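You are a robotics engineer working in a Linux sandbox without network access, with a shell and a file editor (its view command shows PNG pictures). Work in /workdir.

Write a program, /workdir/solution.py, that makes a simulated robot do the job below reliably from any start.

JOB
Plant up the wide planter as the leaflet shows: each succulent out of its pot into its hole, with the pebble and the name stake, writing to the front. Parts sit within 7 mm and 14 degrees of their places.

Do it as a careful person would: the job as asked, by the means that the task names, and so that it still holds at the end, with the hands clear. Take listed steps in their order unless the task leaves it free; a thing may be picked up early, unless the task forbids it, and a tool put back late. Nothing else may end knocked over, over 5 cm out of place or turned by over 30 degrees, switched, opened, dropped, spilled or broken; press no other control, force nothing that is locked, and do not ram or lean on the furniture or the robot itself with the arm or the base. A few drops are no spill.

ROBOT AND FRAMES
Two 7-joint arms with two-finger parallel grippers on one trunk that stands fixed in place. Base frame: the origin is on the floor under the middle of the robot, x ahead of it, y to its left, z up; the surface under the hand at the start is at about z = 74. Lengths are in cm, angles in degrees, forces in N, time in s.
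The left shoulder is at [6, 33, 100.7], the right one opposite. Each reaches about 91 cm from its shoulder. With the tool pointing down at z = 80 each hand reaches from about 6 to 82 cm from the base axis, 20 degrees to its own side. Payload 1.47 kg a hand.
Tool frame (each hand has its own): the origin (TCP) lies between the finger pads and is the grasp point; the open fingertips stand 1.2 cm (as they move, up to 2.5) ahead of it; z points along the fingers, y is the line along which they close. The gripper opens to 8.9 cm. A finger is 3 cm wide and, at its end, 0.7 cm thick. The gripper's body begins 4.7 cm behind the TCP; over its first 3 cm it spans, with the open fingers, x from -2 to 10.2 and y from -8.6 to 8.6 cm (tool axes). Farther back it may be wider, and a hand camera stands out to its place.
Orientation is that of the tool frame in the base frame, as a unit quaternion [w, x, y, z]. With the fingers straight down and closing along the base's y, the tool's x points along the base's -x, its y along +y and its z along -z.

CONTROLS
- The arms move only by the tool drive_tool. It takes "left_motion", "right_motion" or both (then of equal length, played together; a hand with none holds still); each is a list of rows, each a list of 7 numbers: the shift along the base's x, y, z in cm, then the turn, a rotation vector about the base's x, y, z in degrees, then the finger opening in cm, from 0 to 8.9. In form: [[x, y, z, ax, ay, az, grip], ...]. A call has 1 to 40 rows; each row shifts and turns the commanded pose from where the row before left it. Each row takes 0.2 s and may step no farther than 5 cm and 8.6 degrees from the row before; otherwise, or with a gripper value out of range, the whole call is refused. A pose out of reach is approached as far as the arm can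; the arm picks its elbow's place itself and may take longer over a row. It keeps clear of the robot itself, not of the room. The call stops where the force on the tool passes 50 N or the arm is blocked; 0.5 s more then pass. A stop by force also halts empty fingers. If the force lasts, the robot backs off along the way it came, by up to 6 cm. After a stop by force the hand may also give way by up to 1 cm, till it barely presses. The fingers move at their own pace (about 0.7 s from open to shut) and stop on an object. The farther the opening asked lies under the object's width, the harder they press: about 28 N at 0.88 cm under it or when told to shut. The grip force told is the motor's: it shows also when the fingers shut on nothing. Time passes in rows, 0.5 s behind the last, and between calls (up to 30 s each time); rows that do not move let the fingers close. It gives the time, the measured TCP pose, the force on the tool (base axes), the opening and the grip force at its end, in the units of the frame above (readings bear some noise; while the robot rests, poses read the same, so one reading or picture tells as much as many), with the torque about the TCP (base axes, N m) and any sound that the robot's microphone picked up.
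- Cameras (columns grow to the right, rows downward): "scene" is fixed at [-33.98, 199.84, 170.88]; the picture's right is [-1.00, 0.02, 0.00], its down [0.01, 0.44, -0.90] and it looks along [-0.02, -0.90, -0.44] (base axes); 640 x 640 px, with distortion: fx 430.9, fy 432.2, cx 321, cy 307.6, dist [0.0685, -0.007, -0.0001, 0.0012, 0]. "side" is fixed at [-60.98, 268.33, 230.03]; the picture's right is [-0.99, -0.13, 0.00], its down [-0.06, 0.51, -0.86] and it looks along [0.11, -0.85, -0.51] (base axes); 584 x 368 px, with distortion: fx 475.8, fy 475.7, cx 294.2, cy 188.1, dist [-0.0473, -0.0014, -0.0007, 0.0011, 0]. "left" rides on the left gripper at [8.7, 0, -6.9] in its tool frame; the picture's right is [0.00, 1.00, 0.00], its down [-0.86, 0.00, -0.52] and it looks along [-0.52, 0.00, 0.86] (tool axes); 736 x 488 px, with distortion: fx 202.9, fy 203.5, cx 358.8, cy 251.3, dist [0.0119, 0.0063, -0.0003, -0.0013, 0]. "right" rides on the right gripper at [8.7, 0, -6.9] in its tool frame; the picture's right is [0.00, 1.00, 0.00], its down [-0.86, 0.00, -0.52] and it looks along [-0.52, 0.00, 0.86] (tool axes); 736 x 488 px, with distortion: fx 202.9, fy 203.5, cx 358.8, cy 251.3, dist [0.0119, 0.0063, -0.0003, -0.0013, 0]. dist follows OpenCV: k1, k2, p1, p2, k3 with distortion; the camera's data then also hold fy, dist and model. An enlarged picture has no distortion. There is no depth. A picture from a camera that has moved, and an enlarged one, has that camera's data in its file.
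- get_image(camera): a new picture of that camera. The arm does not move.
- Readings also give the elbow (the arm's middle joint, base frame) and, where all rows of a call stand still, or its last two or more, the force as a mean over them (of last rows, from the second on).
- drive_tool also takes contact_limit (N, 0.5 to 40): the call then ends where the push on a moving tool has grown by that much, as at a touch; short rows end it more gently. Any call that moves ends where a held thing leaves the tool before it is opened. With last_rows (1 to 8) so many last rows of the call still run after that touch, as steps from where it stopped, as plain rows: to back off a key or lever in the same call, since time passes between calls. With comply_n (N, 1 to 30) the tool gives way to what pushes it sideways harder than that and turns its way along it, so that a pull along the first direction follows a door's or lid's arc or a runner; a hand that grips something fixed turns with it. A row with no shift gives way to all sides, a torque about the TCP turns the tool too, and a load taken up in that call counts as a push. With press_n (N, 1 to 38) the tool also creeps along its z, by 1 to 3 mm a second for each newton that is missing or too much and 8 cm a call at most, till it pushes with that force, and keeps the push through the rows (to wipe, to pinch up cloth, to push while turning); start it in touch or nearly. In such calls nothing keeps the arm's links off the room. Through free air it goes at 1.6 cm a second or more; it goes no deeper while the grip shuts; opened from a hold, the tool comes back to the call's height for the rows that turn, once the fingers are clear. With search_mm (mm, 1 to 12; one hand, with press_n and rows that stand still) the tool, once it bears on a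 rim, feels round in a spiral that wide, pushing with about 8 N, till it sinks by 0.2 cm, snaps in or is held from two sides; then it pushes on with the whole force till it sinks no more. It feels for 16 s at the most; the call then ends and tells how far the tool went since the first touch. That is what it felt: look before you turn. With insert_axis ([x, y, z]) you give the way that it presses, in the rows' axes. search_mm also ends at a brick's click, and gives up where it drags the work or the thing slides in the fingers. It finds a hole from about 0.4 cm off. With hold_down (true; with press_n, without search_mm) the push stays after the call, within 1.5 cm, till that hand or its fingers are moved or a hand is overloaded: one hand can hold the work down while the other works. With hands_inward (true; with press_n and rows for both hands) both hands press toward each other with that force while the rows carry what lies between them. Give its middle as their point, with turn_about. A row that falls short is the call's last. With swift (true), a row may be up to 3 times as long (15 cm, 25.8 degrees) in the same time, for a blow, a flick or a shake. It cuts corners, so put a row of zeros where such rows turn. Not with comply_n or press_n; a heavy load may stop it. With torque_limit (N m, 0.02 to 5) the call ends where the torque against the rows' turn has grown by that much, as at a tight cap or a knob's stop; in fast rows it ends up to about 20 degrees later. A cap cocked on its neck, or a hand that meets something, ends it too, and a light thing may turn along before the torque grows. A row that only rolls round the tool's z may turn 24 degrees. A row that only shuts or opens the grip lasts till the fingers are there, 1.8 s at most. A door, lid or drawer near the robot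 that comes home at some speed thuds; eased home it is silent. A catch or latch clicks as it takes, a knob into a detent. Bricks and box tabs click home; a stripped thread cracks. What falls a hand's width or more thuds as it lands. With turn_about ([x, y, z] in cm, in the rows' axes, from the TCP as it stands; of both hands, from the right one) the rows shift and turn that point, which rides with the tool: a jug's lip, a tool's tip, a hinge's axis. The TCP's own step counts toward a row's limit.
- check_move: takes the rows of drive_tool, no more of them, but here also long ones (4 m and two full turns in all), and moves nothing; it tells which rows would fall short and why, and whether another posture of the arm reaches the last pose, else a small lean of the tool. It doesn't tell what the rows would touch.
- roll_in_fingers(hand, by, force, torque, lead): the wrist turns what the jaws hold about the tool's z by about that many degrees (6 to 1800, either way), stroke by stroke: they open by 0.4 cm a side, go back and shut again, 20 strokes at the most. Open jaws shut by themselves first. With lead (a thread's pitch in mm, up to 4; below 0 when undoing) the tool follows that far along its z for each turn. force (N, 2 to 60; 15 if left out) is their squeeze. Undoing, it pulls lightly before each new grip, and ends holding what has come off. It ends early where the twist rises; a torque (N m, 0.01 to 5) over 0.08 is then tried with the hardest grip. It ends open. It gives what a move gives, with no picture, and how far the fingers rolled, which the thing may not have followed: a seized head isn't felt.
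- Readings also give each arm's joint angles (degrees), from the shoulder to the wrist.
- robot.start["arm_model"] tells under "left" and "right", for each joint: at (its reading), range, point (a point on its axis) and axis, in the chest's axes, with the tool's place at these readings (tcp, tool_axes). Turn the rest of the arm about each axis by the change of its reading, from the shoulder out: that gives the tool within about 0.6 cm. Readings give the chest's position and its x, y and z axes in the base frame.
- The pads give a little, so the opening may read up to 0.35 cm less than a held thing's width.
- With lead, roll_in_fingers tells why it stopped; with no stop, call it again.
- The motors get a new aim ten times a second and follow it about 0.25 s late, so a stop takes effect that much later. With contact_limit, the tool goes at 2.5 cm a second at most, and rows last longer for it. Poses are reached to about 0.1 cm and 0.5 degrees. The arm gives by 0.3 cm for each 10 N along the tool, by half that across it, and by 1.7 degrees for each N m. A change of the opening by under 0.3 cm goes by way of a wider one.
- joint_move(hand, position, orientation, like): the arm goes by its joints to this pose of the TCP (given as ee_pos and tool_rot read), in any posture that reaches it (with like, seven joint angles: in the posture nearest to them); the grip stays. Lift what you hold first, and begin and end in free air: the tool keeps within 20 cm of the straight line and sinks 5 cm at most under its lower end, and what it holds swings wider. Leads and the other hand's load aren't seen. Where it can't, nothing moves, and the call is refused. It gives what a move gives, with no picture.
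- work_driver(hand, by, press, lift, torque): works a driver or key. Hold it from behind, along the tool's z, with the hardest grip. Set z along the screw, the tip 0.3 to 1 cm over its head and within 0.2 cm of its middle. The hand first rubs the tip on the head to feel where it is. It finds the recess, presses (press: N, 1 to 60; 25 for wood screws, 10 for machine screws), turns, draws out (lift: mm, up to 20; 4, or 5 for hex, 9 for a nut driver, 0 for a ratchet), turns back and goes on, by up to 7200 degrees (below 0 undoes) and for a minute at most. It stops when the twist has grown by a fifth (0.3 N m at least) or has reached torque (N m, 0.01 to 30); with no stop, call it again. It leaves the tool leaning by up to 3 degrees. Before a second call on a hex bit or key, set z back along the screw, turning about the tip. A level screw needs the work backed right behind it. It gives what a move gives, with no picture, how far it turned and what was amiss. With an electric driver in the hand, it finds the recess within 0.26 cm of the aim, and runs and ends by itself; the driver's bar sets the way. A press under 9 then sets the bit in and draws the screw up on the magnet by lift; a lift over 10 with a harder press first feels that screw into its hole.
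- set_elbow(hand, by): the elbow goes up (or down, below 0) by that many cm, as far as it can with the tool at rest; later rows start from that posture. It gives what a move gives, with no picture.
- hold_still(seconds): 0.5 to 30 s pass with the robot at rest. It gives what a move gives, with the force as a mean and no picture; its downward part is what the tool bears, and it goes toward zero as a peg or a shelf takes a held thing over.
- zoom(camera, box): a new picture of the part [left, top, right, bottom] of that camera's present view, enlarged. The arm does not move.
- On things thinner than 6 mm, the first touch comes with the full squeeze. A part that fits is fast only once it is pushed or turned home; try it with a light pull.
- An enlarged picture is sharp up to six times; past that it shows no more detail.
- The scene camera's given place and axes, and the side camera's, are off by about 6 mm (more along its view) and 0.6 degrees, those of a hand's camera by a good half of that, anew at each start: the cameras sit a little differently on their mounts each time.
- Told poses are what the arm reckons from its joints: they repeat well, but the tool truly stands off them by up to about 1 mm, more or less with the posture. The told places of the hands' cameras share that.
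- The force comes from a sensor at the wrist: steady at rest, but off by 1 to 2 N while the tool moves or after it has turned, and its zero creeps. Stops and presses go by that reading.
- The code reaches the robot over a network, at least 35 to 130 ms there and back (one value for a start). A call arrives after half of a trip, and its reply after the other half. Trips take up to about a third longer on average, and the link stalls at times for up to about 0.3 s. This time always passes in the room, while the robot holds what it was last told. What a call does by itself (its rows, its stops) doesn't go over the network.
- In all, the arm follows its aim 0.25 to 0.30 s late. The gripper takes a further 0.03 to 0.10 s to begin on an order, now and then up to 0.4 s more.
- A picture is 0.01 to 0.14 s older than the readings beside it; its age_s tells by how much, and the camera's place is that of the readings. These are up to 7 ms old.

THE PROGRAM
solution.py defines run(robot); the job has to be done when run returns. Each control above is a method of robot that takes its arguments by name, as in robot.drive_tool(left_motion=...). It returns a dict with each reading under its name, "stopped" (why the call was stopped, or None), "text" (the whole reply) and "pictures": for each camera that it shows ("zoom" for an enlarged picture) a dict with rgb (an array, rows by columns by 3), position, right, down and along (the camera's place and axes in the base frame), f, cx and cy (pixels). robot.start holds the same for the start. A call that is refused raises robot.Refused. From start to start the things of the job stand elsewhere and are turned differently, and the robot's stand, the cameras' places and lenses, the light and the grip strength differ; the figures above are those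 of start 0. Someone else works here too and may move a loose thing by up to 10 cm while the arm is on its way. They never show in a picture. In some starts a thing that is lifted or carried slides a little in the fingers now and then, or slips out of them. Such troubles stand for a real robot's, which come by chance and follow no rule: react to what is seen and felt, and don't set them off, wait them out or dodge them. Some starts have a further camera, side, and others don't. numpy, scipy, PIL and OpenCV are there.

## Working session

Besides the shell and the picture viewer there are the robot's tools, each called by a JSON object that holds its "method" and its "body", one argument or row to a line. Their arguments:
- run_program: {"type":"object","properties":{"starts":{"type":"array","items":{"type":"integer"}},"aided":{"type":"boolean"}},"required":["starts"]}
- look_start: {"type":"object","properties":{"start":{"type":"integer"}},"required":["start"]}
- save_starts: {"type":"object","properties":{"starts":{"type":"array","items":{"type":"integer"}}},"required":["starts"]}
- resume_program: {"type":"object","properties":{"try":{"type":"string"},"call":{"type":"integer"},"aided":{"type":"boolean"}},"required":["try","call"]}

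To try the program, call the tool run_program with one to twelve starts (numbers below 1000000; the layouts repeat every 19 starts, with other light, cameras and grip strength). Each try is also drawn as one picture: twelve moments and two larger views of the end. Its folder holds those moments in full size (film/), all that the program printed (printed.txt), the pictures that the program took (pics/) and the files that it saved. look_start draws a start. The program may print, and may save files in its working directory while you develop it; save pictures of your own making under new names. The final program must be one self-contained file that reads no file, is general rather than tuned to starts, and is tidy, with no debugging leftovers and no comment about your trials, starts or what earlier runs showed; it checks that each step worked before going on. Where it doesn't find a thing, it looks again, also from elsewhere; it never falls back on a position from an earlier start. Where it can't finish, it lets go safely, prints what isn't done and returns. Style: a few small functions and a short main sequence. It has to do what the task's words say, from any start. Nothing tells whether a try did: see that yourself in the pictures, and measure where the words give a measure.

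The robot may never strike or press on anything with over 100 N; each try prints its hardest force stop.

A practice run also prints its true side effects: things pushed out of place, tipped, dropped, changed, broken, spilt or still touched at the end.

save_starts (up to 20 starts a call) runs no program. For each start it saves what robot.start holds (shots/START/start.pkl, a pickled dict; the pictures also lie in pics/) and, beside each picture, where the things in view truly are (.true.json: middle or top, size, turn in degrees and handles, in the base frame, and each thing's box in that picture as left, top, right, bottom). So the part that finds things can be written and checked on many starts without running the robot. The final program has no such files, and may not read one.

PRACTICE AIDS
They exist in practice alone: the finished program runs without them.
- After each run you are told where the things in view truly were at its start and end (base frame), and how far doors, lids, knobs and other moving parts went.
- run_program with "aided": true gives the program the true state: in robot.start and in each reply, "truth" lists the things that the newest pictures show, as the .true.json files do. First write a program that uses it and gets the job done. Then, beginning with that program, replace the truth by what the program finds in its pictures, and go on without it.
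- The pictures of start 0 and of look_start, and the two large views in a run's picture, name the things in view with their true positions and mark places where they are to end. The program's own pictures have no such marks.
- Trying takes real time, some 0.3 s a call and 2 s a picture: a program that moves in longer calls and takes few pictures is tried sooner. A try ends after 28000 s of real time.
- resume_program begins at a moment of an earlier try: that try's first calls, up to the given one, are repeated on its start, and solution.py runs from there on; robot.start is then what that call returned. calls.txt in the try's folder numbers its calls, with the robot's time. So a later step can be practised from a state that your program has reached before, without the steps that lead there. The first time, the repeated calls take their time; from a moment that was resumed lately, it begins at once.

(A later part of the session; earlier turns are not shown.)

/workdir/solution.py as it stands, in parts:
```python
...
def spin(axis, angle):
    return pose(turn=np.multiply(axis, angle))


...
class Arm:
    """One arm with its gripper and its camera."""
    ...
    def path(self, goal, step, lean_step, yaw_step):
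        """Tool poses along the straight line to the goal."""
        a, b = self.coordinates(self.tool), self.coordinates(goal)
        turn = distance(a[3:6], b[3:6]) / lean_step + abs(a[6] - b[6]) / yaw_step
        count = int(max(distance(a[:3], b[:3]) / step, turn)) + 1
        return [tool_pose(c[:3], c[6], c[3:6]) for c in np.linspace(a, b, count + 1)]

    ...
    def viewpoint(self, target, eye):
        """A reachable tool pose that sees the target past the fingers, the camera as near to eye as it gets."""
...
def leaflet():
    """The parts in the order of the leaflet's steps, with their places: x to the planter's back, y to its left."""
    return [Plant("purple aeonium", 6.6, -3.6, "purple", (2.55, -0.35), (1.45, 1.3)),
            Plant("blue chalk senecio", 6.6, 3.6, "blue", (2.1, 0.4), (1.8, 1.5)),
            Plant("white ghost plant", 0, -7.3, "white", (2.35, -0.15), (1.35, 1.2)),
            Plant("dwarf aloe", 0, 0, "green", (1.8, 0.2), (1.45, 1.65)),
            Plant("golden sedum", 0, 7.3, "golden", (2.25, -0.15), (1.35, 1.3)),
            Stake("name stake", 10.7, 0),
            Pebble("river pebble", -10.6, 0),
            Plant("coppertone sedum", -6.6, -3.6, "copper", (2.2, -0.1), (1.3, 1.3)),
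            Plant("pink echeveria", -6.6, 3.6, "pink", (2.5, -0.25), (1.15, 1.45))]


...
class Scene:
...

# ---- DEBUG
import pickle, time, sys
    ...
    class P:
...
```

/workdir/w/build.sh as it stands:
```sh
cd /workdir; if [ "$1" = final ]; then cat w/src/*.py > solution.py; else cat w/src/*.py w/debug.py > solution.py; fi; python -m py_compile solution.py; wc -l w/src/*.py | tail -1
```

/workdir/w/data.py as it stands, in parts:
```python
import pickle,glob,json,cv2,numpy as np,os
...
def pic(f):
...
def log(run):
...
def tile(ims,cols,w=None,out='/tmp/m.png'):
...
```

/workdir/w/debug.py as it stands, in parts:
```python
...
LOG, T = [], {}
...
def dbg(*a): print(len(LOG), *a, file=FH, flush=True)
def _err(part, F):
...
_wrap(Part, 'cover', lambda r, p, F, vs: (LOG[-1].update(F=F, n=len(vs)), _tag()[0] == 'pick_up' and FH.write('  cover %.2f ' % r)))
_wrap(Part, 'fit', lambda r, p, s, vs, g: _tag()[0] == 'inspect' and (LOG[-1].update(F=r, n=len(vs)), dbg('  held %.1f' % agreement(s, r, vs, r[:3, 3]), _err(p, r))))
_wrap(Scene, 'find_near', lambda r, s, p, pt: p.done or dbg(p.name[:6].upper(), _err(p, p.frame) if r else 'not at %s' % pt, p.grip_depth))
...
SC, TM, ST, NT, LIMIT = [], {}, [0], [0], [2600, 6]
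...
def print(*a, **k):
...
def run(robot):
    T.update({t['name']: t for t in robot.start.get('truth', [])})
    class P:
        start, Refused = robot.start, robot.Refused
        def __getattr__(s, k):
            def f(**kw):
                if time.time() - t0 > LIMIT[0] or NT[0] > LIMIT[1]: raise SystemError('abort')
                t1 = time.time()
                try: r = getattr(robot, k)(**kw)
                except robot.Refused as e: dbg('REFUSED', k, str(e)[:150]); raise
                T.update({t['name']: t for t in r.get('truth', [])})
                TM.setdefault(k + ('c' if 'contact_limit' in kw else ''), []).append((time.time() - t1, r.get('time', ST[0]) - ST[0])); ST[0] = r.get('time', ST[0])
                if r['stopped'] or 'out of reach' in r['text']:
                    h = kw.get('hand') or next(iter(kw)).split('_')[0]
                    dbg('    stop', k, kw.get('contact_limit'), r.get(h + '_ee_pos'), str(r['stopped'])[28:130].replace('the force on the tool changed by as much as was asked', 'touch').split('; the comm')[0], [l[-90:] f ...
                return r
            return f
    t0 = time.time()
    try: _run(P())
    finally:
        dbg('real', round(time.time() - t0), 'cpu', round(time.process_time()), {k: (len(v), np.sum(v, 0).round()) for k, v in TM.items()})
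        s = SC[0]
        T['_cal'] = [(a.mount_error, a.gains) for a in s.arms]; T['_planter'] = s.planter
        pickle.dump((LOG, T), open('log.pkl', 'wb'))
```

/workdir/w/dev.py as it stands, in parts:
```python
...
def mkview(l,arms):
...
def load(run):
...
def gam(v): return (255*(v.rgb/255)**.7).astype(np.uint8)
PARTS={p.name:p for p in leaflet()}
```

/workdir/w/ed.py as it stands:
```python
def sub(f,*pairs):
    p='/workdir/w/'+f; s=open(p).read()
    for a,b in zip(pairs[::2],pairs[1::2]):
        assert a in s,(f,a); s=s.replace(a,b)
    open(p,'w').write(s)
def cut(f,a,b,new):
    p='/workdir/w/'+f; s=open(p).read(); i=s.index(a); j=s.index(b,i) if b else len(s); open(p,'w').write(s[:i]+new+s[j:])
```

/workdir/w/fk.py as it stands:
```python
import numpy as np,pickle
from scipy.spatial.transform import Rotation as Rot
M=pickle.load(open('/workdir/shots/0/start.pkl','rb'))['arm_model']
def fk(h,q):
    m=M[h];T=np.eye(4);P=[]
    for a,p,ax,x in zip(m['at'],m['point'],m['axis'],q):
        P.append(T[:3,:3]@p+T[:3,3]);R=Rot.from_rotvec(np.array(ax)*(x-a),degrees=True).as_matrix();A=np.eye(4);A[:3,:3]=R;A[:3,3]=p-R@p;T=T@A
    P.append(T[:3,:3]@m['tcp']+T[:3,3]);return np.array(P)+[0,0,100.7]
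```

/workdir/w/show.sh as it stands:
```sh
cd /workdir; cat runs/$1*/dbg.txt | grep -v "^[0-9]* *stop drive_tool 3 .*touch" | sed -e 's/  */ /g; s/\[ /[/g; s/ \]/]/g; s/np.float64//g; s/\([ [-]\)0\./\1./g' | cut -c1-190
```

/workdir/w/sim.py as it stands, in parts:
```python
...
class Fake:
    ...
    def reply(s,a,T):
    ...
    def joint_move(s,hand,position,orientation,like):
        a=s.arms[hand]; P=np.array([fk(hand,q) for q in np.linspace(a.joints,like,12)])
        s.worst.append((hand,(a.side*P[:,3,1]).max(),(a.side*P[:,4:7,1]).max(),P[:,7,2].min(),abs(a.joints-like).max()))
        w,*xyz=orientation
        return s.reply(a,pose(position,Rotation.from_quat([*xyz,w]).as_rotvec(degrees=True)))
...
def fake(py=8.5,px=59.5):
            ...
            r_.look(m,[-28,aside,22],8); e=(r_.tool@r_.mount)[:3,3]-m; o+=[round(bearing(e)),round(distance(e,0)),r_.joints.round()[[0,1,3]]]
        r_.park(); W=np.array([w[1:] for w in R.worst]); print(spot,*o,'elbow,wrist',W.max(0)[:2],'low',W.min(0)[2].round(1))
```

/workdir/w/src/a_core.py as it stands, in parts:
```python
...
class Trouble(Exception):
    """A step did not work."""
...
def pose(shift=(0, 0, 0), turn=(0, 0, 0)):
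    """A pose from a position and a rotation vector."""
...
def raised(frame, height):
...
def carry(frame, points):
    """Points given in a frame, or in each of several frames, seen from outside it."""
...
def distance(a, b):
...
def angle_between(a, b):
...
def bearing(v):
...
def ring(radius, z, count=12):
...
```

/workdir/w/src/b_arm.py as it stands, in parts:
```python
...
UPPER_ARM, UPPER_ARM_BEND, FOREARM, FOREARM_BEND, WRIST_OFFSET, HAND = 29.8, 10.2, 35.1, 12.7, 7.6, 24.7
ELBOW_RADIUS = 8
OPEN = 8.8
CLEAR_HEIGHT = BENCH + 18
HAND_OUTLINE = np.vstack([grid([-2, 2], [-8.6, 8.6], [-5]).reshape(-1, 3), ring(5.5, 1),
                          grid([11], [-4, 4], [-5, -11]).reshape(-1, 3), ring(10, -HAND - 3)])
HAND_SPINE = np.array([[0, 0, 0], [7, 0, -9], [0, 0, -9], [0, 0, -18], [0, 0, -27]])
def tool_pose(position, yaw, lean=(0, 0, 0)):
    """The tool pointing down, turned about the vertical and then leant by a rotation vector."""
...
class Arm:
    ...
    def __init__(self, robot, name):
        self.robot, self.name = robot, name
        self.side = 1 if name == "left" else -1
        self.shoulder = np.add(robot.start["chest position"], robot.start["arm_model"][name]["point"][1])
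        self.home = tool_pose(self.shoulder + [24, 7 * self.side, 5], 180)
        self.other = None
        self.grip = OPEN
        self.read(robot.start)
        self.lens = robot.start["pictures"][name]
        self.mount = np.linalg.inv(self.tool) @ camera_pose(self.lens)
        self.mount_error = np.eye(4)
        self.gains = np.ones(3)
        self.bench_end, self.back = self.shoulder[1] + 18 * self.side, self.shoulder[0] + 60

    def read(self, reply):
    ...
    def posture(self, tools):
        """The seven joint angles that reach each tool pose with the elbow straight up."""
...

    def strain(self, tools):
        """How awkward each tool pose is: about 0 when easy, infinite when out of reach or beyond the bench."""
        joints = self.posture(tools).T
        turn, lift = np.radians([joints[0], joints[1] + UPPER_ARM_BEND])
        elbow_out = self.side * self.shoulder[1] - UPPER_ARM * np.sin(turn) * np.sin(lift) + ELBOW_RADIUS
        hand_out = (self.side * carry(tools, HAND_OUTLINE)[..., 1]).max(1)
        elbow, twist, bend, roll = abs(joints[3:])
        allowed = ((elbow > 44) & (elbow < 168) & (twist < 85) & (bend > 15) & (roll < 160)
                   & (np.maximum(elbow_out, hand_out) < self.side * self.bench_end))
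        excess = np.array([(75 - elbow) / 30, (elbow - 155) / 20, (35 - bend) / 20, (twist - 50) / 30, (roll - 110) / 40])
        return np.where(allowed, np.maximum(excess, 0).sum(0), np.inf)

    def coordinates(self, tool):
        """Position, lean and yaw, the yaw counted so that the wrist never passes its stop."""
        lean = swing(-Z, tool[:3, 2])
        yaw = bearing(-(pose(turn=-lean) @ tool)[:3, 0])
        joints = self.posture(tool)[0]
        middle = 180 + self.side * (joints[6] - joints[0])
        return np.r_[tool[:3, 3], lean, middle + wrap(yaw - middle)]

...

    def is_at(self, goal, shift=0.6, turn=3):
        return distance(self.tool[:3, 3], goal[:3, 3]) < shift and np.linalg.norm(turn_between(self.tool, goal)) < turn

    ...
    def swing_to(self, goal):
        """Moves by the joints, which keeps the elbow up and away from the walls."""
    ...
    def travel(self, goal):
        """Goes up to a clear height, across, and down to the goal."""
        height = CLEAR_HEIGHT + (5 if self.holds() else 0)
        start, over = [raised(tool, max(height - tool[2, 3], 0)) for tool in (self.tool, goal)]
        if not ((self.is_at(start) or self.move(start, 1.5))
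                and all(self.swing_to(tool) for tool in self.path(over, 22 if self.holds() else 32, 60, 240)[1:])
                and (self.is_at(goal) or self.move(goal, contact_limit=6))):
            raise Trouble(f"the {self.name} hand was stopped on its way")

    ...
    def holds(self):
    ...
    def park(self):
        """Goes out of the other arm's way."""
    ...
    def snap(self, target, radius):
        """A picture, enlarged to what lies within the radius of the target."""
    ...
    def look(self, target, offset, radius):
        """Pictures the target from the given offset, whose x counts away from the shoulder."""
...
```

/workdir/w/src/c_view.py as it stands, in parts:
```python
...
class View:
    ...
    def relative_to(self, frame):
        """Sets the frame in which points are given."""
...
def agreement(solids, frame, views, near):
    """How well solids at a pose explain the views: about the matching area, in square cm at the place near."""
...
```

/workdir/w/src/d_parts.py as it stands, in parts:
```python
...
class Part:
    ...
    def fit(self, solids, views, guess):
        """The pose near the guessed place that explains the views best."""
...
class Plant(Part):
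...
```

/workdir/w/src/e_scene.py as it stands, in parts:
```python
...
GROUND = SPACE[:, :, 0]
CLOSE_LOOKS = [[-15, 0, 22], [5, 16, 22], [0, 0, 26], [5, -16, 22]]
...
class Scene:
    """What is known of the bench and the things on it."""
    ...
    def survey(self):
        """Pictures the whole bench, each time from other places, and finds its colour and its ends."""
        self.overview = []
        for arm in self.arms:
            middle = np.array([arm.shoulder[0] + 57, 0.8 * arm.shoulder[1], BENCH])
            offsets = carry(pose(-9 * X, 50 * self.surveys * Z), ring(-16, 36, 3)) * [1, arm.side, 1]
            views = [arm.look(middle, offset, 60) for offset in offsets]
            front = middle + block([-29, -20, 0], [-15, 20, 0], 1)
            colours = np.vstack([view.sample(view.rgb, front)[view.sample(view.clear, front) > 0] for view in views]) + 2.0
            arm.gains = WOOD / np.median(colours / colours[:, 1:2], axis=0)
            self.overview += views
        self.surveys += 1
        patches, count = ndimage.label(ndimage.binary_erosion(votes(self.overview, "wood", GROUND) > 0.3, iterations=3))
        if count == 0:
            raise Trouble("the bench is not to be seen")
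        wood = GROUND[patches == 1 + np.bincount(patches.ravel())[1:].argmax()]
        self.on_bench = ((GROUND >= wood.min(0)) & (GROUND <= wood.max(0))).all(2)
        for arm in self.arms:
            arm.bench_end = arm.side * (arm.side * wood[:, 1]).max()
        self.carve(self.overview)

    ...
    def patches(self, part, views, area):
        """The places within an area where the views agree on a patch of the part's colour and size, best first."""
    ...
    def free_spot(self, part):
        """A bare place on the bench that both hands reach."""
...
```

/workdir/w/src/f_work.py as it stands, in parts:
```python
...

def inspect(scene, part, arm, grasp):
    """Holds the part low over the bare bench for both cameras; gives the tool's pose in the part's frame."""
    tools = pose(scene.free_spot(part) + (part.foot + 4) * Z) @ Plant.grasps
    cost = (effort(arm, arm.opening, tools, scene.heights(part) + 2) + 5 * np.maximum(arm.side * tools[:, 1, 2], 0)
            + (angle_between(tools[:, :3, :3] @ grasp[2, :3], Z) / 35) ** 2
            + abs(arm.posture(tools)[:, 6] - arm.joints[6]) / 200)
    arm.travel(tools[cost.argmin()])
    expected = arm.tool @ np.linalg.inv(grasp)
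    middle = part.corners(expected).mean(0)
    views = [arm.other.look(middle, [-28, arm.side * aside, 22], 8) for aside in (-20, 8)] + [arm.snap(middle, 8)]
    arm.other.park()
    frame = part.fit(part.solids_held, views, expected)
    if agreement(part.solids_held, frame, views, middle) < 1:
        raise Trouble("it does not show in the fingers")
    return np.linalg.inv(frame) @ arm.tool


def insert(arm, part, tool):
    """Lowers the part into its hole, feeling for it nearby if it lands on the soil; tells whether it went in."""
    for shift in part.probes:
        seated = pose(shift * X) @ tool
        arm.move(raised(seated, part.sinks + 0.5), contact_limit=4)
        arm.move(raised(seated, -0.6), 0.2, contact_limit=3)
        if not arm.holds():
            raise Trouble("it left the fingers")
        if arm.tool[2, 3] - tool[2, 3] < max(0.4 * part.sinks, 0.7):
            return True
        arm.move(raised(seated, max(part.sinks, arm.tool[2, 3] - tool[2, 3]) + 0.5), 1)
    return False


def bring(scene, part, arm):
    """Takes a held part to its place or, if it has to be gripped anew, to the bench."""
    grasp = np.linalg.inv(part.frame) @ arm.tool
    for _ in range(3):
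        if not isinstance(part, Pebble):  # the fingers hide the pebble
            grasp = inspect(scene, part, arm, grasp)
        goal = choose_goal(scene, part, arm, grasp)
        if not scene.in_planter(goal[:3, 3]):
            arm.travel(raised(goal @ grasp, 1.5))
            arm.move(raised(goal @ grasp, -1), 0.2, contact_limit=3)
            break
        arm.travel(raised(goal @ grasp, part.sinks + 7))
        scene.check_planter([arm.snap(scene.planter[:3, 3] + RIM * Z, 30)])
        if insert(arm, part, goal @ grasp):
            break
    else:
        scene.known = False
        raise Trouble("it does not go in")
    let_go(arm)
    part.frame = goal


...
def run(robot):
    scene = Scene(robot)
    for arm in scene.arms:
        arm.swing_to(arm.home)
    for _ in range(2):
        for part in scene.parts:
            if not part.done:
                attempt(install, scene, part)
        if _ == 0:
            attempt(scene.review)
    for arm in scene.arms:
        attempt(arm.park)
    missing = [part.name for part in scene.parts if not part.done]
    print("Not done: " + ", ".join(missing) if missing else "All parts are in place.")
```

```bash
cd /workdir/w; python - <<'E'
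from ed import *
sub('src/b_arm.py','''                   & (np.maximum(elbow_out, hand_out) < self.side * self.bench_end))''',
'''                   & (np.maximum(elbow_out, hand_out) < self.side * self.bench_end) & (wrist_ahead > 14))''',
'''        elbow, twist, bend, roll = abs(joints[3:])
''','''        wrist_ahead = carry(tools, [-HAND * Z])[:, 0, 0] - self.shoulder[0]
        elbow, twist, bend, roll = abs(joints[3:])
''')
cut('src/f_work.py','def inspect','def insert','''def inspect(scene, part, arm, grasp):
    """Turns the part before the other hand's camera, low over the bare bench; gives the tool's pose in its frame."""
    spot = scene.free_spot(part) + (part.foot + 5) * Z
    pairs = [np.array([tool_pose(spot, yaw + turn), tool_pose(spot, yaw - turn)]) for yaw in (0, 180) for turn in (30, -30)]
    first, second = min(pairs, key=lambda pair: arm.strain(pair).sum() + abs(arm.posture(pair)[0, 6] - arm.joints[6]) / 90)
    arm.travel(first)
    middle = spot - 4 * Z
    views = [arm.other.look(middle, [-28, -20 * arm.side, 22], 9).relative_to(arm.tool)]
    arm.travel(second)
    views += [hand.snap(middle, 9).relative_to(arm.tool) for hand in scene.arms]
    arm.other.park()
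    frame = part.fit(part.solids_held, views, np.linalg.inv(grasp))
    if agreement(part.solids_held, frame, views, frame[:3, 3]) < 1:
        raise Trouble("it does not show in the fingers")
    return np.linalg.inv(frame)


''')
sub('debug.py',"""(LOG[-1].update(F=r, n=len(vs)), dbg('  held %.1f' % agreement(s, r, vs, r[:3, 3]), _err(p, r))))""",
"""(lambda F: (LOG[-1].update(F=F, n=2, G=r), dbg('  held %.1f' % agreement(s, r, vs, r[:3, 3]), _err(p, F))))(next(a.tool for a in SC[0].arms if a.grip == 0) @ r))""")
E
cat > t.py <<'E'
from sim import *
rng=np.random.default_rng(0)
def rep(R,tag):
    W=np.array([w[1:] for w in R.worst if w[0]=='right']); R.worst.clear()
    if W[:,0].max()>45 or W[:,1].max()>46.5 or W[:,2].min()<89.5: print(tag,'elbow,wrist',W.max(0)[:2],'low',W.min(0)[2].round(1))
py=8.5
for spot in ([35,0],[35,-8],[35,8],[41,0],[41,-8],[33,-10],[33,10]):
  for yaw in (150,210,30,-30):
    arms,R=fake(py); l_,r_=arms; l_.grip=0; l_.opening=4.4; l_.read(R.reply(l_,tool_pose([*spot,86],yaw)))
    m=np.array([*spot,82.]); r_.look(m,[-28,-20,22],8); e=(r_.tool@r_.mount)[:3,3]-m
    g=min(distance(carry(r_.tool,HAND_SPINE)[:,None],carry(tool_pose([*spot,86],y),HAND_SPINE)).min() for y in (yaw,-yaw))
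    if yaw==150 or g<18: print(spot,round(bearing(e)),round(distance(e,0)),r_.joints.round(),round(g))
    r_.park(); rep(R,spot)
arms,R=fake(py); l_,r_=arms
for k in range(8):
    middle=np.array([63,-26.4,74]); 
    for o in carry(pose(-9*X,50*k*Z),ring(-16,36,3))*[1,-1,1]: r_.look(middle,o,60)
    r_.park(); rep(R,('survey',k))
for k in range(150):
    p=np.array([rng.uniform(31,78),rng.uniform(-50,15),rng.uniform(75,84)])
    try:
        for o in CLOSE_LOOKS: r_.look(p,o,13)
        tools=pose(p)@Plant.grasps; ok=np.isfinite(r_.strain(tools)+r_.strain(raised(tools,14)))&(angle_between(tools[:,:3,2],-Z)<55)
        if ok.any(): r_.travel(raised(tools[rng.choice(np.flatnonzero(ok))],92-p[2]))
        if k%2: r_.park()
        else: r_.travel(tool_pose([35,rng.uniform(-8,8),97],150))
    except Trouble as e: print(p,e)
    rep(R,p.round())
E
python t.py
```

```text
[35, 0] -96 41 [ -0. -52.  -0. 154.  27.  71.  81.] 23
[35, -8] -104 41 [-22. -54.  -0. 153.  26.  84.  78.] 24
[35, 8] -90 41 [ 18. -44.  -0. 153.  27.  58.  85.] 22
[41, 0] -101 41 [  2. -41.  -0. 149.  28.  67.  90.] 23
[41, -8] -109 41 [-15. -55.  -0. 156.  27.  73.  78.] 24
[33, -10] -104 41 [-28. -66.  -0. 157.  12.  99.  33.] 28
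[33, 10] -87 41 [ 20. -36.  -0. 146.  28.  63.  93.] 22
[ 31. -29.  84.] elbow,wrist [47.21 40.  ] low 92.5
[ 32. -22.  82.] elbow,wrist [47.72 40.  ] low 92.7
```

```bash
cd /workdir/w; cat > t2.py <<'E'
import sim
from sim import *
src=open('/workdir/runs/014_start24/solution.py').read(); G={}; exec(src[:src.index('# ---- DEBUG')],G); Arm.strain=G['Arm'].strain
L,T=log('014_start24')
for i,hit in zip((19,30,36,42,48,54),([22.75,-20.22,100.82],[21.88,-22.73,100.29],[21.67,-23.39,98.57],[21.19,-23.03,99.58],[21.77,-23.61,98.42],[19.58,-24.09,99.82])):
    arms,R=fake(); l_,r_=arms; l=L[i]; r_.read(R.reply(r_,l['tool'])); l_.tool=l['other']
    m=np.array(l['T']['purple aeonium']['centre'])+[0,0,1.0]
    g=r_.viewpoint(m,m+carry(spin(Z,bearing(m-r_.shoulder)),[-28,8,22]))
    Q=r_.posture(r_.path(g,32,60,240)); Q=np.vstack([np.linspace(a,b,60) for a,b in zip(Q,Q[1:])]); P=np.array([fk('right',q) for q in Q])
    k=distance(P[:,7],hit).argmin(); print(round(distance(P[k,7],hit),1),k,Q[k].round(),P[k,2],P[k,3],P[:,3,1].min())
E
python t2.py
```

```text
2.4 63 [-10. -90.   0. 173.  35.  87. -73.] [-22.85 -27.91 100.71] [-22.85 -27.91 105.95] -60.34425263582553
1.1 94 [ 33. -82.   0. 167.   0.  78. -93.] [-18.47 -48.63 104.65] [-17.87 -48.24 109.85] -58.84306990213591
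0.6 17 [ 10. -72.   0. 164.  17.  84.   0.] [-21.47 -37.86 109.65] [-19.89 -37.58 114.65] -59.90390500052259
5.9 79 [  9. -72.   0. 168.  11.  86. -80.] [-21.44 -37.56 109.9 ] [-19.82 -37.29 114.88] -59.156525572340726
0.6 17 [ 10. -72.   0. 164.  17.  84.   0.] [-21.44 -37.69 109.83] [-19.83 -37.42 114.81] -59.82935360948147
2.5 87 [ 28. -82.   0. 166.   4.  81. -70.] [-19.55 -46.72 104.84] [-18.9  -46.37 110.03] -56.24812770062512
```

```bash
cd /workdir; awk '$4=="zoom"{z++} z==20' runs/014_start24/calls.txt | head -8; cat > solution.py <<'E'
def run(robot):
    s=robot.start; print(s['stopped'], s['right_elbow'], s['right_joint angles'], s['right_ee_pos'], list(s.keys()))
E
```

```text
56 92.2 s zoom
57 94.6 s joint_move
58 96.7 s joint_move
59 98.7 s joint_move
60 100.9 s drive_tool
61 101.8 s joint_move
62 106.6 s drive_tool
63 110.1 s drive_tool
```

{"method": "resume_program", "body": {
  "try": "014_start24",
  "call": 58
}}

```text
start 24: the program ran to its end; ended at 97 s after 0 calls; force stops 0; side effects: bowl black is still touched; picture: runs/015_start24/film.png
truly, at the start (base frame, cm): white ghost plant middle [63.8, 41.4, 79.4], turned -88.0 degrees; coppertone sedum middle [45.2, 35.2, 78.2], turned -56.0 degrees; purple aeonium middle [71.3, 40.3, 78.2], turned 112.0 degrees; dwarf aloe middle [49.9, 22.6, 76.2], turned -107.0 degrees; pink echeveria middle [44.5, -36.7, 76.2], turned 30.0 degrees; blue chalk senecio middle [61.3, -36.9, 78.5], turned -104.0 degrees; golden sedum middle [55.6, -7.5, 78.6], turned 98.0 degrees; name stake middle [55.2, -29.5, 79.7], turned -90.0 degrees; river pebble middle [55.9, -24.4, 76.0], turned 167.0 degrees; golden sedum nursery pot middle [55.0, -14.5, 77.8], turned -90.0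 degrees; dwarf aloe nursery pot middle [55.2, 31.9, 77.8], turned -88.0 degrees; pink echeveria nursery pot middle [64.0, -14.5, 77.8], turned -90.0 degrees; three-pot board middle [59.5, -21.5, 75.7], turned -90.0 degrees; blue chalk senecio nursery pot middle [64.0, -23.5, 77.8], turned -90.0 degrees; purple aeonium nursery pot middle [54.9, 40.9, 77.8], turned -88.0 degrees; wide planter middle [59.5, 8.5, 77.9], turned -90.0 degrees
truly, at the end (base frame, cm): white ghost plant middle [63.8, 41.4, 79.4], turned -88.0 degrees; coppertone sedum middle [45.2, 35.2, 78.2], turned -56.0 degrees; purple aeonium middle [35.5, -0.5, 82.5], turned 61.0 degrees; dwarf aloe middle [49.9, 22.6, 76.2], turned -107.0 degrees; pink echeveria middle [44.5, -36.7, 76.2], turned 30.0 degrees; blue chalk senecio middle [61.3, -36.9, 78.5], turned -104.0 degrees; golden sedum middle [55.6, -7.5, 78.6], turned 98.0 degrees; name stake middle [55.2, -29.5, 79.7], turned -90.0 degrees; river pebble middle [55.9, -24.4, 76.0], turned 167.0 degrees; golden sedum nursery pot middle [55.0, -14.5, 77.8], turned -90.0 degrees; wide planter middle [59.5, 8.5, 77.9], turned -90.0 degrees; pink echeveria nursery pot middle [64.0, -14.5, 77.8], turned -90.0 degrees; three-pot board middle [59.5, -21.5, 75.7], turned -90.0 degrees; blue chalk senecio nursery pot middle [64.0, -23.5, 77.8], turned -90.0 degrees; dwarf aloe nursery pot middle [55.2, 31.9, 77.8], turned -88.0 degrees; coppertone sedum nursery pot middle [64.2, 32.2, 77.8], turned -88.0 degrees
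stopped (right hand): the arm was blocked (forearm on something outside); the commanded pose is now the measured one [-21.59, -41.3, 108.3] [17.9, -85.3, 6.6, 167.3, 17.7, 76.8, -75.3] [22.75, -20.24, 100.79] ['stopped', 'text', 'time', 'left_ee_pos', 'left_tool_rot', 'left_force', 'left_moment', 'left_opening', 'left_finger_force', 'left_joint angles', 'left_elbow', 'right_ee_pos', 'right_tool_rot', 'right_force', 'right_moment', 'right_opening', 'right_finger_force', 'right_joint angles', 'right_elbow', 'the right forearm leant on something, up to 61 N', 'chest position', 'chest axes', 'hardest press of base, trunk or arm so far', 'stops so far', 'stopped (right hand)', 'pictures', 'arm_model']
```

```bash
cd /workdir/w; python - <<'E'
from ed import *
cut('src/b_arm.py','    def strain','    def coordinates','''    def elbow_room(self, joints):
        """How far the elbow's housing, which bulges to the outside, stays within the end of the bench."""
        turn, lift = np.radians([joints[..., 0], joints[..., 1] + UPPER_ARM_BEND])
        out = ELBOW_BULGE * np.cos(turn) - UPPER_ARM * np.sin(turn) * np.sin(lift) + ELBOW_RADIUS
        return self.side * (self.bench_end - self.shoulder[1]) - out

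    def strain(self, tools):
        """How awkward each tool pose is: about 0 when easy, infinite when out of reach or beyond the bench."""
        joints = self.posture(tools)
        _, _, _, elbow, twist, bend, roll = abs(joints).T
        hand_room = (self.side * (self.bench_end - carry(tools, HAND_OUTLINE)[..., 1])).min(1)
        wrist_ahead = carry(tools, [-HAND * Z])[:, 0, 0] - self.shoulder[0]
        allowed = ((elbow > 44) & (elbow < 168) & (twist < 85) & (bend > 15) & (roll < 160)
                   & (self.elbow_room(joints) > 0) & (hand_room > 0) & (wrist_ahead > 14))
        excess = np.array([(75 - elbow) / 30, (elbow - 155) / 20, (35 - bend) / 20, (twist - 50) / 30, (roll - 110) / 40])
        return np.where(allowed, np.maximum(excess, 0).sum(0), np.inf)

''')
sub('src/b_arm.py','ELBOW_RADIUS = 8\n','ELBOW_BULGE, ELBOW_RADIUS = 9, 6\n','self.shoulder[1] + 18 * self.side','self.shoulder[1] + 19 * self.side',
'[24, 7 * self.side, 5]','[27, 6 * self.side, 5]',
'''self.path(over, 22 if self.holds() else 32, 60, 240)[1:]''','self.route(over)',
'''    def is_at(self''','''    def route(self, goal):
        """Waypoints to the goal, bowed forward as far as it takes to keep the elbow off a side wall."""
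        options = []
        for bow in range(0, 25, 4):
            tools = np.array(self.path(goal, 12 if bow else 22 if self.holds() else 32, 30 if bow else 60, 240))
            tools[:, 0, 3] += bow * np.sin(np.linspace(0, np.pi, len(tools)))
            joints = self.posture(tools)
            room = self.elbow_room(np.linspace(joints[:-1], joints[1:], 8)).min()
            options.append((min(room, -0.5) - 0.02 * bow, tools[1:]))
        return max(options, key=lambda option: option[0])[1]

    def is_at(self''')
sub('src/e_scene.py','arm.bench_end = arm.side * (arm.side * wood[:, 1]).max()','arm.bench_end = arm.side * max((arm.side * wood[:, 1]).max(), arm.side * arm.bench_end)')
sub('sim.py',"(a.side*P[:,3,1]).max()","52.5-a.elbow_room(np.linspace(a.joints,like,12)).min()")
sub('t.py',"W[:,0].max()>45 or W[:,1].max()>46.5","W[:,0].max()>53.2 or W[:,1].max()>43.5")
sub('debug.py',"                if r['stopped'] or","""                if 'right_elbow' in r:
                    q = r['right_joint angles']; e = r['right_elbow'][1] - 9 * np.cos(np.radians(q[0] + q[2])) - 6
                    if e < EL.get(k, [0])[0]: EL[k] = round(e, 1), len(LOG), np.round(q)
                    EL['q3'] = max(EL.get('q3', 0), abs(q[2]))
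                if r['stopped'] or""","SC, TM,","EL = {}\nSC, TM,","        s = SC[0]\n","        s = SC[0]; dbg('elbow', EL)\n")
E
python t.py; sh build.sh
```

```text
[35, 0] -96 41 [ -0. -52.  -0. 154.  27.  71.  81.] 23
[35, -8] -104 41 [-22. -54.  -0. 153.  26.  84.  78.] 24
[35, 8] -90 41 [ 15. -35.  -0. 145.  28.  66.  94.] 22
[41, 0] -101 41 [  2. -41.  -0. 149.  28.  67.  90.] 23
[41, -8] -109 41 [-15. -55.  -0. 156.  27.  73.  78.] 24
[33, -10] -104 41 [-28. -66.  -0. 157.  12.  99.  33.] 28
[33, 10] -87 41 [ 20. -36.  -0. 146.  28.  63.  93.] 22
  981 total
```

{"method": "save_starts", "body": {
  "starts": [24,43,62,32,51,19,38]
}}

```text
shots/24: start.pkl, pics/000_scene.true.json, pics/000_right.true.json, pics/000_left.true.json, pics/000_side.true.json
shots/43: start.pkl, pics/000_scene.true.json, pics/000_right.true.json, pics/000_left.true.json, pics/000_side.true.json
shots/62: start.pkl, pics/000_scene.true.json, pics/000_right.true.json, pics/000_left.true.json, pics/000_side.true.json
shots/32: start.pkl, pics/000_scene.true.json, pics/000_right.true.json, pics/000_left.true.json, pics/000_side.true.json
shots/51: start.pkl, pics/000_scene.true.json, pics/000_right.true.json, pics/000_left.true.json, pics/000_side.true.json
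shots/19: start.pkl, pics/000_scene.true.json, pics/000_right.true.json, pics/000_left.true.json, pics/000_side.true.json
shots/38: start.pkl, pics/000_scene.true.json, pics/000_right.true.json, pics/000_left.true.json, pics/000_side.true.json
```

```bash
cd /workdir; python - <<'E'
import pickle
for s in [5,24,43,62,13,32,51,0,19,38,6,15]:
    d=pickle.load(open(f'shots/{s}/start.pkl','rb')); print(s,d['right_ee_pos'],d['right_elbow'],d['right_joint angles'],d['left_ee_pos'])
E
```

```text
5 [42.21, -18.94, 107.73] [4.98, -39.72, 129.69] [58.7, -20.9, -30.7, 116.4, -10.6, 81.9, -148.8] [42.05, 19.39, 105.0]
24 [44.54, -12.61, 104.32] [7.39, -33.71, 130.4] [45.7, -8.8, -16.5, 113.5, -2.6, 74.9, -150.0] [39.2, 24.67, 105.18]
43 [42.73, -17.72, 108.02] [8.7, -43.09, 128.6] [83.4, -26.1, -48.0, 113.7, -19.3, 84.7, -139.7] [40.96, 21.5, 107.19]
62 [43.07, -16.89, 102.62] [8.82, -42.29, 128.78] [82.5, -24.1, -50.0, 121.4, -18.9, 75.4, -140.0] [40.71, 22.03, 102.88]
13 [48.13, -11.79, 104.88] [9.92, -31.01, 130.09] [22.5, -1.6, 4.2, 105.3, 0.1, 76.3, -153.3] [34.99, 17.7, 110.39]
32 [36.29, -14.73, 108.21] [3.3, -41.39, 129.11] [59.3, -26.4, -21.8, 121.2, -9.5, 83.7, -139.3] [55.1, 33.39, 101.65]
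51 [44.63, -12.24, 103.6] [7.61, -33.3, 130.4] [44.0, -8.1, -14.7, 114.1, -2.1, 73.8, -149.9] [40.69, 22.15, 103.95]
0 [46.26, -44.29, 100.92] [8.2, -25.29, 129.39] [-75.0, -19.6, 52.5, 121.4, 16.2, 71.7, 150.6] [39.1, 3.05, 107.31]
19 [37.41, -27.23, 110.02] [4.11, -51.21, 124.19] [73.5, -45.3, -39.2, 121.2, -26.8, 96.1, -139.4] [38.57, 6.83, 107.37]
38 [35.22, -30.01, 110.07] [3.19, -54.2, 121.41] [73.8, -53.7, -37.7, 124.0, -30.1, 101.1, -137.4] [45.57, 8.28, 102.96]
6 [41.65, -20.22, 104.3] [4.71, -41.71, 129.08] [61.7, -24.5, -34.7, 123.6, -14.0, 77.4, -147.2] [34.09, 61.53, 109.9]
15 [37.42, -11.63, 110.5] [4.8, -38.61, 129.89] [59.3, -20.1, -20.1, 113.0, -6.8, 85.9, -139.2] [34.83, 60.73, 106.9]
```

```bash
cd /workdir/w; cat > t2.py <<'E'
from sim import *
from fk import M
def bulge(q):
    m=M['right'];T=np.eye(4)
    for a,p,ax,x in list(zip(m['at'],m['point'],m['axis'],q))[:3]:
        A=pose(p)@pose(turn=np.array(ax)*(x-a))@pose(-np.array(p)); T=T@A
    return carry(T,np.array(m['point'][3])-9*np.array(m['axis'][3]))[1]-6
print('hit',bulge([17.9,-85.3,6.6,167]))
for s in [5,24,43,62,13,32,51,19,38,6,15]+list(range(19)):
    d=pickle.load(open(f'../shots/{s}/start.pkl','rb')); arms,R=fake(); a=arms[1]; a.read(d)
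    py=[t for t in json.load(open(f'../shots/{s}/pics/000_scene.true.json')) if t['name']=='wide planter'][0]['centre'][1]
    f=lambda Q: round(min(bulge(q) for a_,b_ in zip(Q,Q[1:]) for q in np.linspace(a_,b_,12))-(py-64),1)
    up=a.posture(tool_pose(a.tool[:3,3],180))[0]; h=a.posture(a.home)[0]
    print(s,'start',f([a.joints]*2),'direct',f([a.joints,h]),'in place',f([a.joints,up]),'then',f([up,h]),'gap',distance(d['left_ee_pos'],d['right_ee_pos']).round(),end=' | ' if s%2 else '\n')
E
python t2.py
```

```text
hit -55.748850675794074Traceback (most recent call last):
  File "/workdir/w/t2.py", line 11, in <module>
    py=[t for t in json.load(open(f'../shots/{s}/pics/000_scene.true.json')) if t['name']=='wide planter'][0]['centre'][1]
                                                                                ~^^^^^^^^
TypeError: string indices must be integers, not 'str'
```

```bash
cd /workdir/w; sed -i "s/000_scene.true.json'))/000_scene.true.json'))['things']/" t2.py; python t2.py
```

```text
hit -55.748850675794074
5 start 2.1 direct 1.2 in place 2.1 then 6.3 gap 38.0 | 24 start 8.0 direct 4.7 in place 8.0 then 6.5 gap 38.0
43 start -0.3 direct -2.0 in place -0.3 then 6.3 gap 39.0 | 62 start 0.2 direct -1.7 in place 0.2 then 6.4 gap 39.0
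13 start 10.5 direct 7.3 in place 10.5 then 6.9 gap 33.0 | 32 start 1.2 direct 0.7 in place 1.2 then 4.8 gap 52.0
51 start 8.3 direct 4.9 in place 8.3 then 6.6 gap 35.0 | 19 start 7.5 direct 7.5 in place 7.5 then 20.8 gap 34.0 | 38 start 5.2 direct 5.2 in place 5.2 then 21.3 gap 40.0Traceback (most recent call last):
  File "/workdir/w/t2.py", line 11, in <module>
    py=[t for t in json.load(open(f'../shots/{s}/pics/000_scene.true.json'))['things'] if t['name']=='wide planter'][0]['centre'][1]
       ~~~~~~~~~~~~~~~~~~~~~~~~~~~~~~~~~~~~~~~~~~~~~~~~~~~~~~~~~~~~~~~~~~~~~~~~~~~~~~~~~~~~~~~~~~~~~~~~~~~~~~~~~~~~~^^^
IndexError: list index out of range
```

```bash
cd /workdir/w; python - <<'E'
from ed import *
sub('src/f_work.py','''        arm.swing_to(arm.home)
''','''        arm.swing_to(tool_pose(arm.tool[:3, 3], 180))
''')
E
sh build.sh
```

```text
  981 total
```

{"method": "run_program", "body": {
  "starts": [43],
  "aided": true
}}

```text
start 43: the program crashed; ended at 667 s after 373 calls; force stops 0; side effects: bowl planter is still touched; picture: runs/017_start43/film.png
truly, at the start (base frame, cm): white ghost plant middle [63.8, 41.4, 79.4], turned -88.0 degrees; coppertone sedum middle [45.2, 35.2, 78.2], turned -56.0 degrees; purple aeonium middle [71.3, 40.3, 78.2], turned 112.0 degrees; dwarf aloe middle [49.9, 22.5, 76.2], turned -107.0 degrees; pink echeveria middle [44.5, -36.7, 76.2], turned 30.0 degrees; blue chalk senecio middle [61.3, -37.0, 78.5], turned -104.0 degrees; golden sedum middle [55.6, -7.5, 78.6], turned 98.0 degrees; name stake middle [55.2, -29.5, 79.7], turned -90.0 degrees; river pebble middle [55.9, -24.4, 76.0], turned 167.0 degrees; golden sedum nursery pot middle [55.0, -14.5, 77.8], turned -90.0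 degrees; dwarf aloe nursery pot middle [55.3, 31.9, 77.8], turned -88.0 degrees; pink echeveria nursery pot middle [64.0, -14.5, 77.8], turned -90.0 degrees; three-pot board middle [59.5, -21.5, 75.7], turned -90.0 degrees; wide planter middle [59.5, 8.5, 77.9], turned -90.0 degrees; blue chalk senecio nursery pot middle [64.0, -23.5, 77.8], turned -90.0 degrees; purple aeonium nursery pot middle [54.9, 40.9, 77.8], turned -88.0 degrees
truly, at the end (base frame, cm): white ghost plant middle [59.4, 1.2, 80.4], turned -90.0 degrees; coppertone sedum middle [45.2, 35.2, 78.2], turned -56.0 degrees; purple aeonium middle [66.4, 4.6, 80.4], turned 177.0 degrees; dwarf aloe middle [49.9, 22.5, 76.2], turned -107.0 degrees; pink echeveria middle [44.5, -36.7, 76.2], turned 30.0 degrees; blue chalk senecio middle [65.9, 12.0, 80.7], turned -87.0 degrees; golden sedum middle [55.6, -7.5, 78.6], turned 98.0 degrees; name stake middle [55.2, -29.5, 79.7], turned -90.0 degrees; river pebble middle [55.9, -24.4, 76.0], turned 167.0 degrees; dwarf aloe nursery pot middle [55.3, 31.9, 77.8], turned -88.0 degrees; wide planter middle [59.5, 8.5, 77.9], turned -90.0 degrees; coppertone sedum nursery pot middle [64.2, 32.2, 77.8], turned -88.0 degrees; four-pot board middle [59.6, 36.5, 75.1], turned -88.0 degrees; purple aeonium nursery pot middle [54.9, 40.8, 77.8], turned -88.0 degrees; white ghost plant nursery pot middle [63.8, 41.1, 77.8], turned -88.0 degrees; planting leaflet middle [84.4, 11.3, 87.3], turned -91.0 degrees
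purple aeonium: the left hand was stopped on its way
purple aeonium: the right hand was stopped on its way
purple aeonium: the right hand was stopped on its way
dwarf aloe: the fingers met something
dwarf aloe: the fingers met something
dwarf aloe: the fingers met something
dwarf aloe: the fingers met something
Traceback (most recent call last):
  File "solution.py", line 1054, in run
    try: _run(P())
         ~~~~^^^^^
  File "solution.py", line 975, in run
    attempt(install, scene, part)
    ~~~~~~~^^^^^^^^^^^^^^^^^^^^^^
  File "solution.py", line 963, in attempt
    step(*arguments)
    ~~~~^^^^^^^^^^^^
  File "solution.py", line 947, in install
    scene.find(part)
    ~~~~~~~~~~^^^^^^
  File "solution.py", line 746, in find
    if part.frame is not None and self.find_near(part, part.frame[:3, 3]):
                                  ~~~~~~~~~~~~~~^^^^^^^^^^^^^^^^^^^^^^^^^
  File "solution.py", line 997, in g
    try: r = f(*a, **k)
             ~^^^^^^^^^
  File "solution.py", line 728, in find_near
    views.append(arm.look(point, offset, 13))
                 ~~~~~~~~^^^^^^^^^^^^^^^^^^^
  File "solution.py", line 297, in look
    self.travel(self.viewpoint(target, target + carry(spin(Z, bearing(target - self.shoulder)), offset)))
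    ~~~~~~~~~~~^^^^^^^^^^^^^^^^^^^^^^^^^^^^^^^^^^^^^^^^^^^^^^^^^^^^^^^^^^^^^^^^^^^^^^^^^^^^^^^^^^^^^^^^^^
  File "solution.py", line 252, in travel
    if not ((self.is_at(start) or self.move(start, 1.5))
                                  ~~~~~~~~~^^^^^^^^^^^^
  File "solution.py", line 236, in move
    return self.drive(rows, **options) and self.is_at(goal)
           ~~~~~~~~~~^^^^^^^^^^^^^^^^^
  File "solution.py", line 228, in drive
    if self.read(self.robot.drive_tool(**{self.name + "_motion": motion}, **options))["stopped"]:
                 ~~~~~~~~~~~~~~~~~~~~~^^^^^^^^^^^^^^^^^^^^^^^^^^^^^^^^^^^^^^^^^^^^^^
  File "solution.py", line 1038, in f
    if time.time() - t0 > LIMIT[0] or NT[0] > LIMIT[1]: raise SystemError('abort')
                                                        ^^^^^^^^^^^^^^^^^^^^^^^^^^
SystemError: abort
```

```bash
cd /workdir; sh w/show.sh 016
```

```text
cat: 'runs/016*/dbg.txt': No such file or directory
```

```bash
cd /workdir; sh w/show.sh 017; ls runs | tail -4
```

```text
6 survey ends [(78.0), (-53.0)] [array([.96, 1. , 1.02]), array([.97, 1. , 1.01])]
14 rim .94
14 planter [59.41 8.42] -.05 [59.5, 8.5, 77.9]
 like 5.1 like 5.118 PURPLE [71.2 40.4 80.8] err [.01 .15 -.07] tilt 2/0 yaw 1 1.8
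18 grasp left [71.1 40.4 81.6 4.5 -10.6 . 203.2] [.3]
 cover .62 19 gripped 5.0
20 stop drive_tool None [41.06, -7.99, 97.08] : the held thing left the tool 
20 PRINT purple aeonium: the left hand was stopped on its way
24 PURPLE not at [41.06 -7.99 79.] 1.8
30 survey ends [(78.0), (-53.0)] [array([.96, 1. , 1.01]), array([.97, 1. , 1.01])]
 like 9.5 like 9.534 PURPLE [38.5 8.2 76.4] err [.09 -.04 -.16] tilt 85/86 yaw 1 1.8
34 grasp right [38.2 8.7 77.4 -38.5 -23.9 . 302.6] [1.81]
 cover .48 35 gripped 5.18
36 stop drive_tool 6 [37.46, -5.99, 87.79] ): the held thing left the tool 
36 PRINT purple aeonium: the right hand was stopped on its way
 like 7.9 like 7.940 PURPLE [30.9 -10.4 76.4] err [-.31 -.12 -.09] tilt 85/84 yaw 1 1.8
40 grasp right [31. -9.8 77.4 -45. 5.9 . 267.3] [2.1]
 cover .32 41 gripped 5.0
41 stop drive_tool None [30.95, -9.79, 85.1] ): the held thing left the tool 
41 PRINT purple aeonium: the right hand was stopped on its way
 like 6.8 like 6.845 PURPLE [30.6 -10.3 76.4] err [-.28 -.12 -.12] tilt 86/84 yaw -0 1.8
45 grasp right [30.7 -9.8 77.5 -35.3 7. . 264.8] [1.16]
 cover .33 46 gripped 5.0
49 held 10.5 [33.2 -7.9 85.] err [.16 .19 .04] tilt 42/42 yaw -1
49 slid [.25 .32 -.14] [-9. -2. 2.] 5.0
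49 goal [66.2 4.2 83.5 41.5 -.2 . 273.6] [1.6]
50 rim .80
50 insert True [-. .01 -.03] [.2 .7 .6]
52 seated purple True [.1 -.08 .21] [.75] [76.2, 84.5]
 like 4.5 like 4.556 BLUE C [61.3 -36.9 80.8] err [.04 .02 -.02] tilt 1/0 yaw 1 1.8
56 grasp right [61.1 -37.1 81.7 13.2 -14.2 . 227.] [.57]
 cover .63 57 gripped 4.54
60 held 12.2 [32.9 -8. 84.8] err [-.09 -.14 -.1] tilt 19/20 yaw -4
60 slid [-.09 -.01 .] [-3. -1. -1.] 4.43
60 goal [65.8 11.8 83.9 14.4 -12. . 238.6] [.79]
61 rim .76
61 insert True [.03 .04 .05] [. -.1 .4]
63 seated blue c True [-.09 .07 .34] [.79] [76.2, 85.2]
 like 3.6 like 3.667 WHITE [63.9 41.1 81.9] err [.08 -.27 -.08] tilt 0/0 yaw -0 1.05
67 grasp left [63.9 41.1 83.2 . . -. 166.9] [.]
 cover .46 68 gripped 4.75
71 held 14.0 [33. -8.3 84.3] err [.01 -.16 -.16] tilt 1/0 yaw 1
71 slid [.18 .13 .08] [-. . -1.] 4.75
71 goal [59.6 1.3 84.4 -.3 .5 . 164.5] [.04]
72 rim .83
72 insert True [-.02 -.08 -.15] [.2 .4 .3]
74 seated white True [-.02 -.25 .16] [.76] [76.2, 84.6]
 like .0 like .078 DWARF not at [41. 69. 75.] 1.8
 like .0 like .082 DWARF not at [41.5 65.5 76.] 1.8
88 survey ends [(78.0), (-53.0)] [array([.96, 1. , 1.02]), array([.97, 1. , 1.01])]
 like .0 like .0 like .0 like .092 DWARF not at [71. 46.5 88.] 1.8
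 like 6.3 like 6.396 DWARF [49.3 20.4 76.6] err [.08 -.04 .08] tilt 83/86 yaw 1 1.8
96 grasp right [48.9 20.4 77.2 -6. -33.3 . 258.3] [21.51]
 cover .65 97 stop drive_tool 4 [48.97, 20.46, 81.45] ): touch 
97 PRINT dwarf aloe: the fingers met something
 like 6.2 like 6.2101 DWARF [49.4 20.3 76.6] err [.08 -.08 .08] tilt 82/86 yaw 1 1.8
101 grasp right [48.9 20.4 77.2 -6. -33.6 . 258.9] [21.61]
 cover .65 102 stop drive_tool 4 [48.88, 20.47, 81.41] ): touch 
102 PRINT dwarf aloe: the fingers met something
 like 6.3 like 6.3106 DWARF [49.3 20.3 76.6] err [.04 -.09 .11] tilt 83/86 yaw 22 1.8
106 grasp right [48.9 20.4 77.3 -5.7 -32.1 . 258.3] [20.84]
 cover .66 107 stop drive_tool 4 [48.93, 20.46, 81.52] ): touch 
107 PRINT dwarf aloe: the fingers met something
 like 6.2 like 6.2111 DWARF [49.3 20.3 76.5] err [.09 -.08 .09] tilt 84/86 yaw 36 1.8
111 grasp left [49.3 20.4 77.3 -7.6 -2.6 . 73.1] [28.51]
 cover .61 112 stop drive_tool 4 [49.36, 20.46, 83.49] : touch 
112 PRINT dwarf aloe: the fingers met something
112 real 954 cpu 63 {'joint_move': (172, array([439., 413.])), 'zoom': (112, array([151., .])), 'drive_tool': (51, array([125., 108.])), 'drive_toolc': (38, array([179., 145.]))}
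112 elbow {'joint_move': ((-56.4), 0, array([83., -26., -48., 114., -19., 85., -140.])), 'q3': 48.0, 'drive_tool': ((-53.5), 41, array([17., -52., -1., 165., 17., 63., -150.]))}
013_start27
014_start24
015_start24
017_start43
```

```bash
cd /workdir/w; cat > t.py <<'E'
from dev import *
L,T,arms=load('017_start43'); ims=[]
for i in [19,35,46,47,48,92,93,94,95,74,57,58]:
    v=mkview(L[i],arms); im=gam(v); cv2.putText(im,str(i),(5,30),0,1,(255,0,0),2); ims.append(im)
tile(ims,4,390)
for i in (18,19,20,34,35,36,39,40,41): print(i,L[i]['T']['purple aeonium'])
s=Scene.__new__(Scene); s.planter=T['_planter']; s.parts=[]; s.on_bench=(GROUND[...,0]>29)&(GROUND[...,1]>-53)&(GROUND[...,1]<78)
for a in (0,24,82):
    vs=[mkview(l,arms) for l in L[a:a+6]]; print(s.patches(PARTS['dwarf aloe'],vs,True)[:6].tolist())
E
python t.py | sed "s/'name'.*'centre'//; s/'size.*'yaw'//; s/'box.*//"; awk '$4=="zoom"{z++} z==19||z==20||z==35||z==36' ../runs/017_start43/calls.txt | tr '\n' ';'
```

```text
18 {: [71.3, 40.3, 78.2], : 112.0, 'tilt': 0, 'foot_top_z': [74.0, 82.3]}
19 {: [40.6, -7.7, 82.5], : 58.0, 'tilt': 11, 'foot_top_z': [77.9, 87.1]}
20 {: [39.8, 6.0, 76.3], : 121.0, 'tilt': 86, 'foot_top_z': [73.5, 79.2]}
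34 {: [39.8, 6.0, 76.3], : 121.0, 'tilt': 86, 'foot_top_z': [73.5, 79.2]}
35 {: [36.3, -6.7, 82.7], : 28.0, 'tilt': 41, 'foot_top_z': [77.9, 87.6]}
36 {: [31.0, -12.9, 76.3], : 175.0, 'tilt': 84, 'foot_top_z': [73.3, 79.4]}
39 {: [31.0, -12.9, 76.3], : 175.0, 'tilt': 84, 'foot_top_z': [73.3, 79.4]}
40 {: [31.0, -12.9, 76.3], : 175.0, 'tilt': 84, 'foot_top_z': [73.3, 79.4]}
41 {: [30.6, -12.8, 76.3], : 174.0, 'tilt': 84, 'foot_top_z': [73.3, 79.4]}
[[49.0, 20.5, 77.0], [77.0, 48.5, 78.0], [73.0, 48.0, 86.0], [50.5, 63.0, 77.0], [51.0, 60.0, 78.0], [50.0, 69.5, 75.0]]
[[41.0, 69.0, 75.0], [41.5, 65.5, 76.0], [70.0, 50.5, 87.0], [74.0, 58.5, 84.0], [49.0, 20.5, 77.0]]
[[71.0, 46.5, 88.0], [49.0, 20.0, 76.0], [77.5, 47.0, 81.0], [72.5, 51.0, 74.0]]
47 76.4 s zoom;48 80.4 s drive_tool;49 82.5 s drive_tool;50 84.2 s drive_tool;51 87.1 s drive_tool;52 88.6 s joint_move;53 89.8 s joint_move;54 91.1 s joint_move;55 96.2 s drive_tool;56 99.0 s joint_move;57 99.1 s zoom;58 101.8 s drive_tool;59 102.8 s drive_tool;60 103.9 s drive_tool;61 106.2 s joint_move;62 107.9 s joint_move;63 110.9 s joint_move;100 165.0 s zoom;101 170.8 s drive_tool;102 172.8 s drive_tool;103 174.6 s drive_tool;104 178.1 s drive_tool;105 179.7 s joint_move;106 181.0 s joint_move;107 186.1 s drive_tool;108 188.9 s joint_move;109 189.0 s zoom;110 191.2 s drive_tool;111 193.2 s joint_move;112 197.8 s drive_tool;113 198.8 s drive_tool;114 200.1 s drive_tool;115 202.9 s joint_move;116 205.3 s joint_move;117 206.7 s drive_tool;
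```

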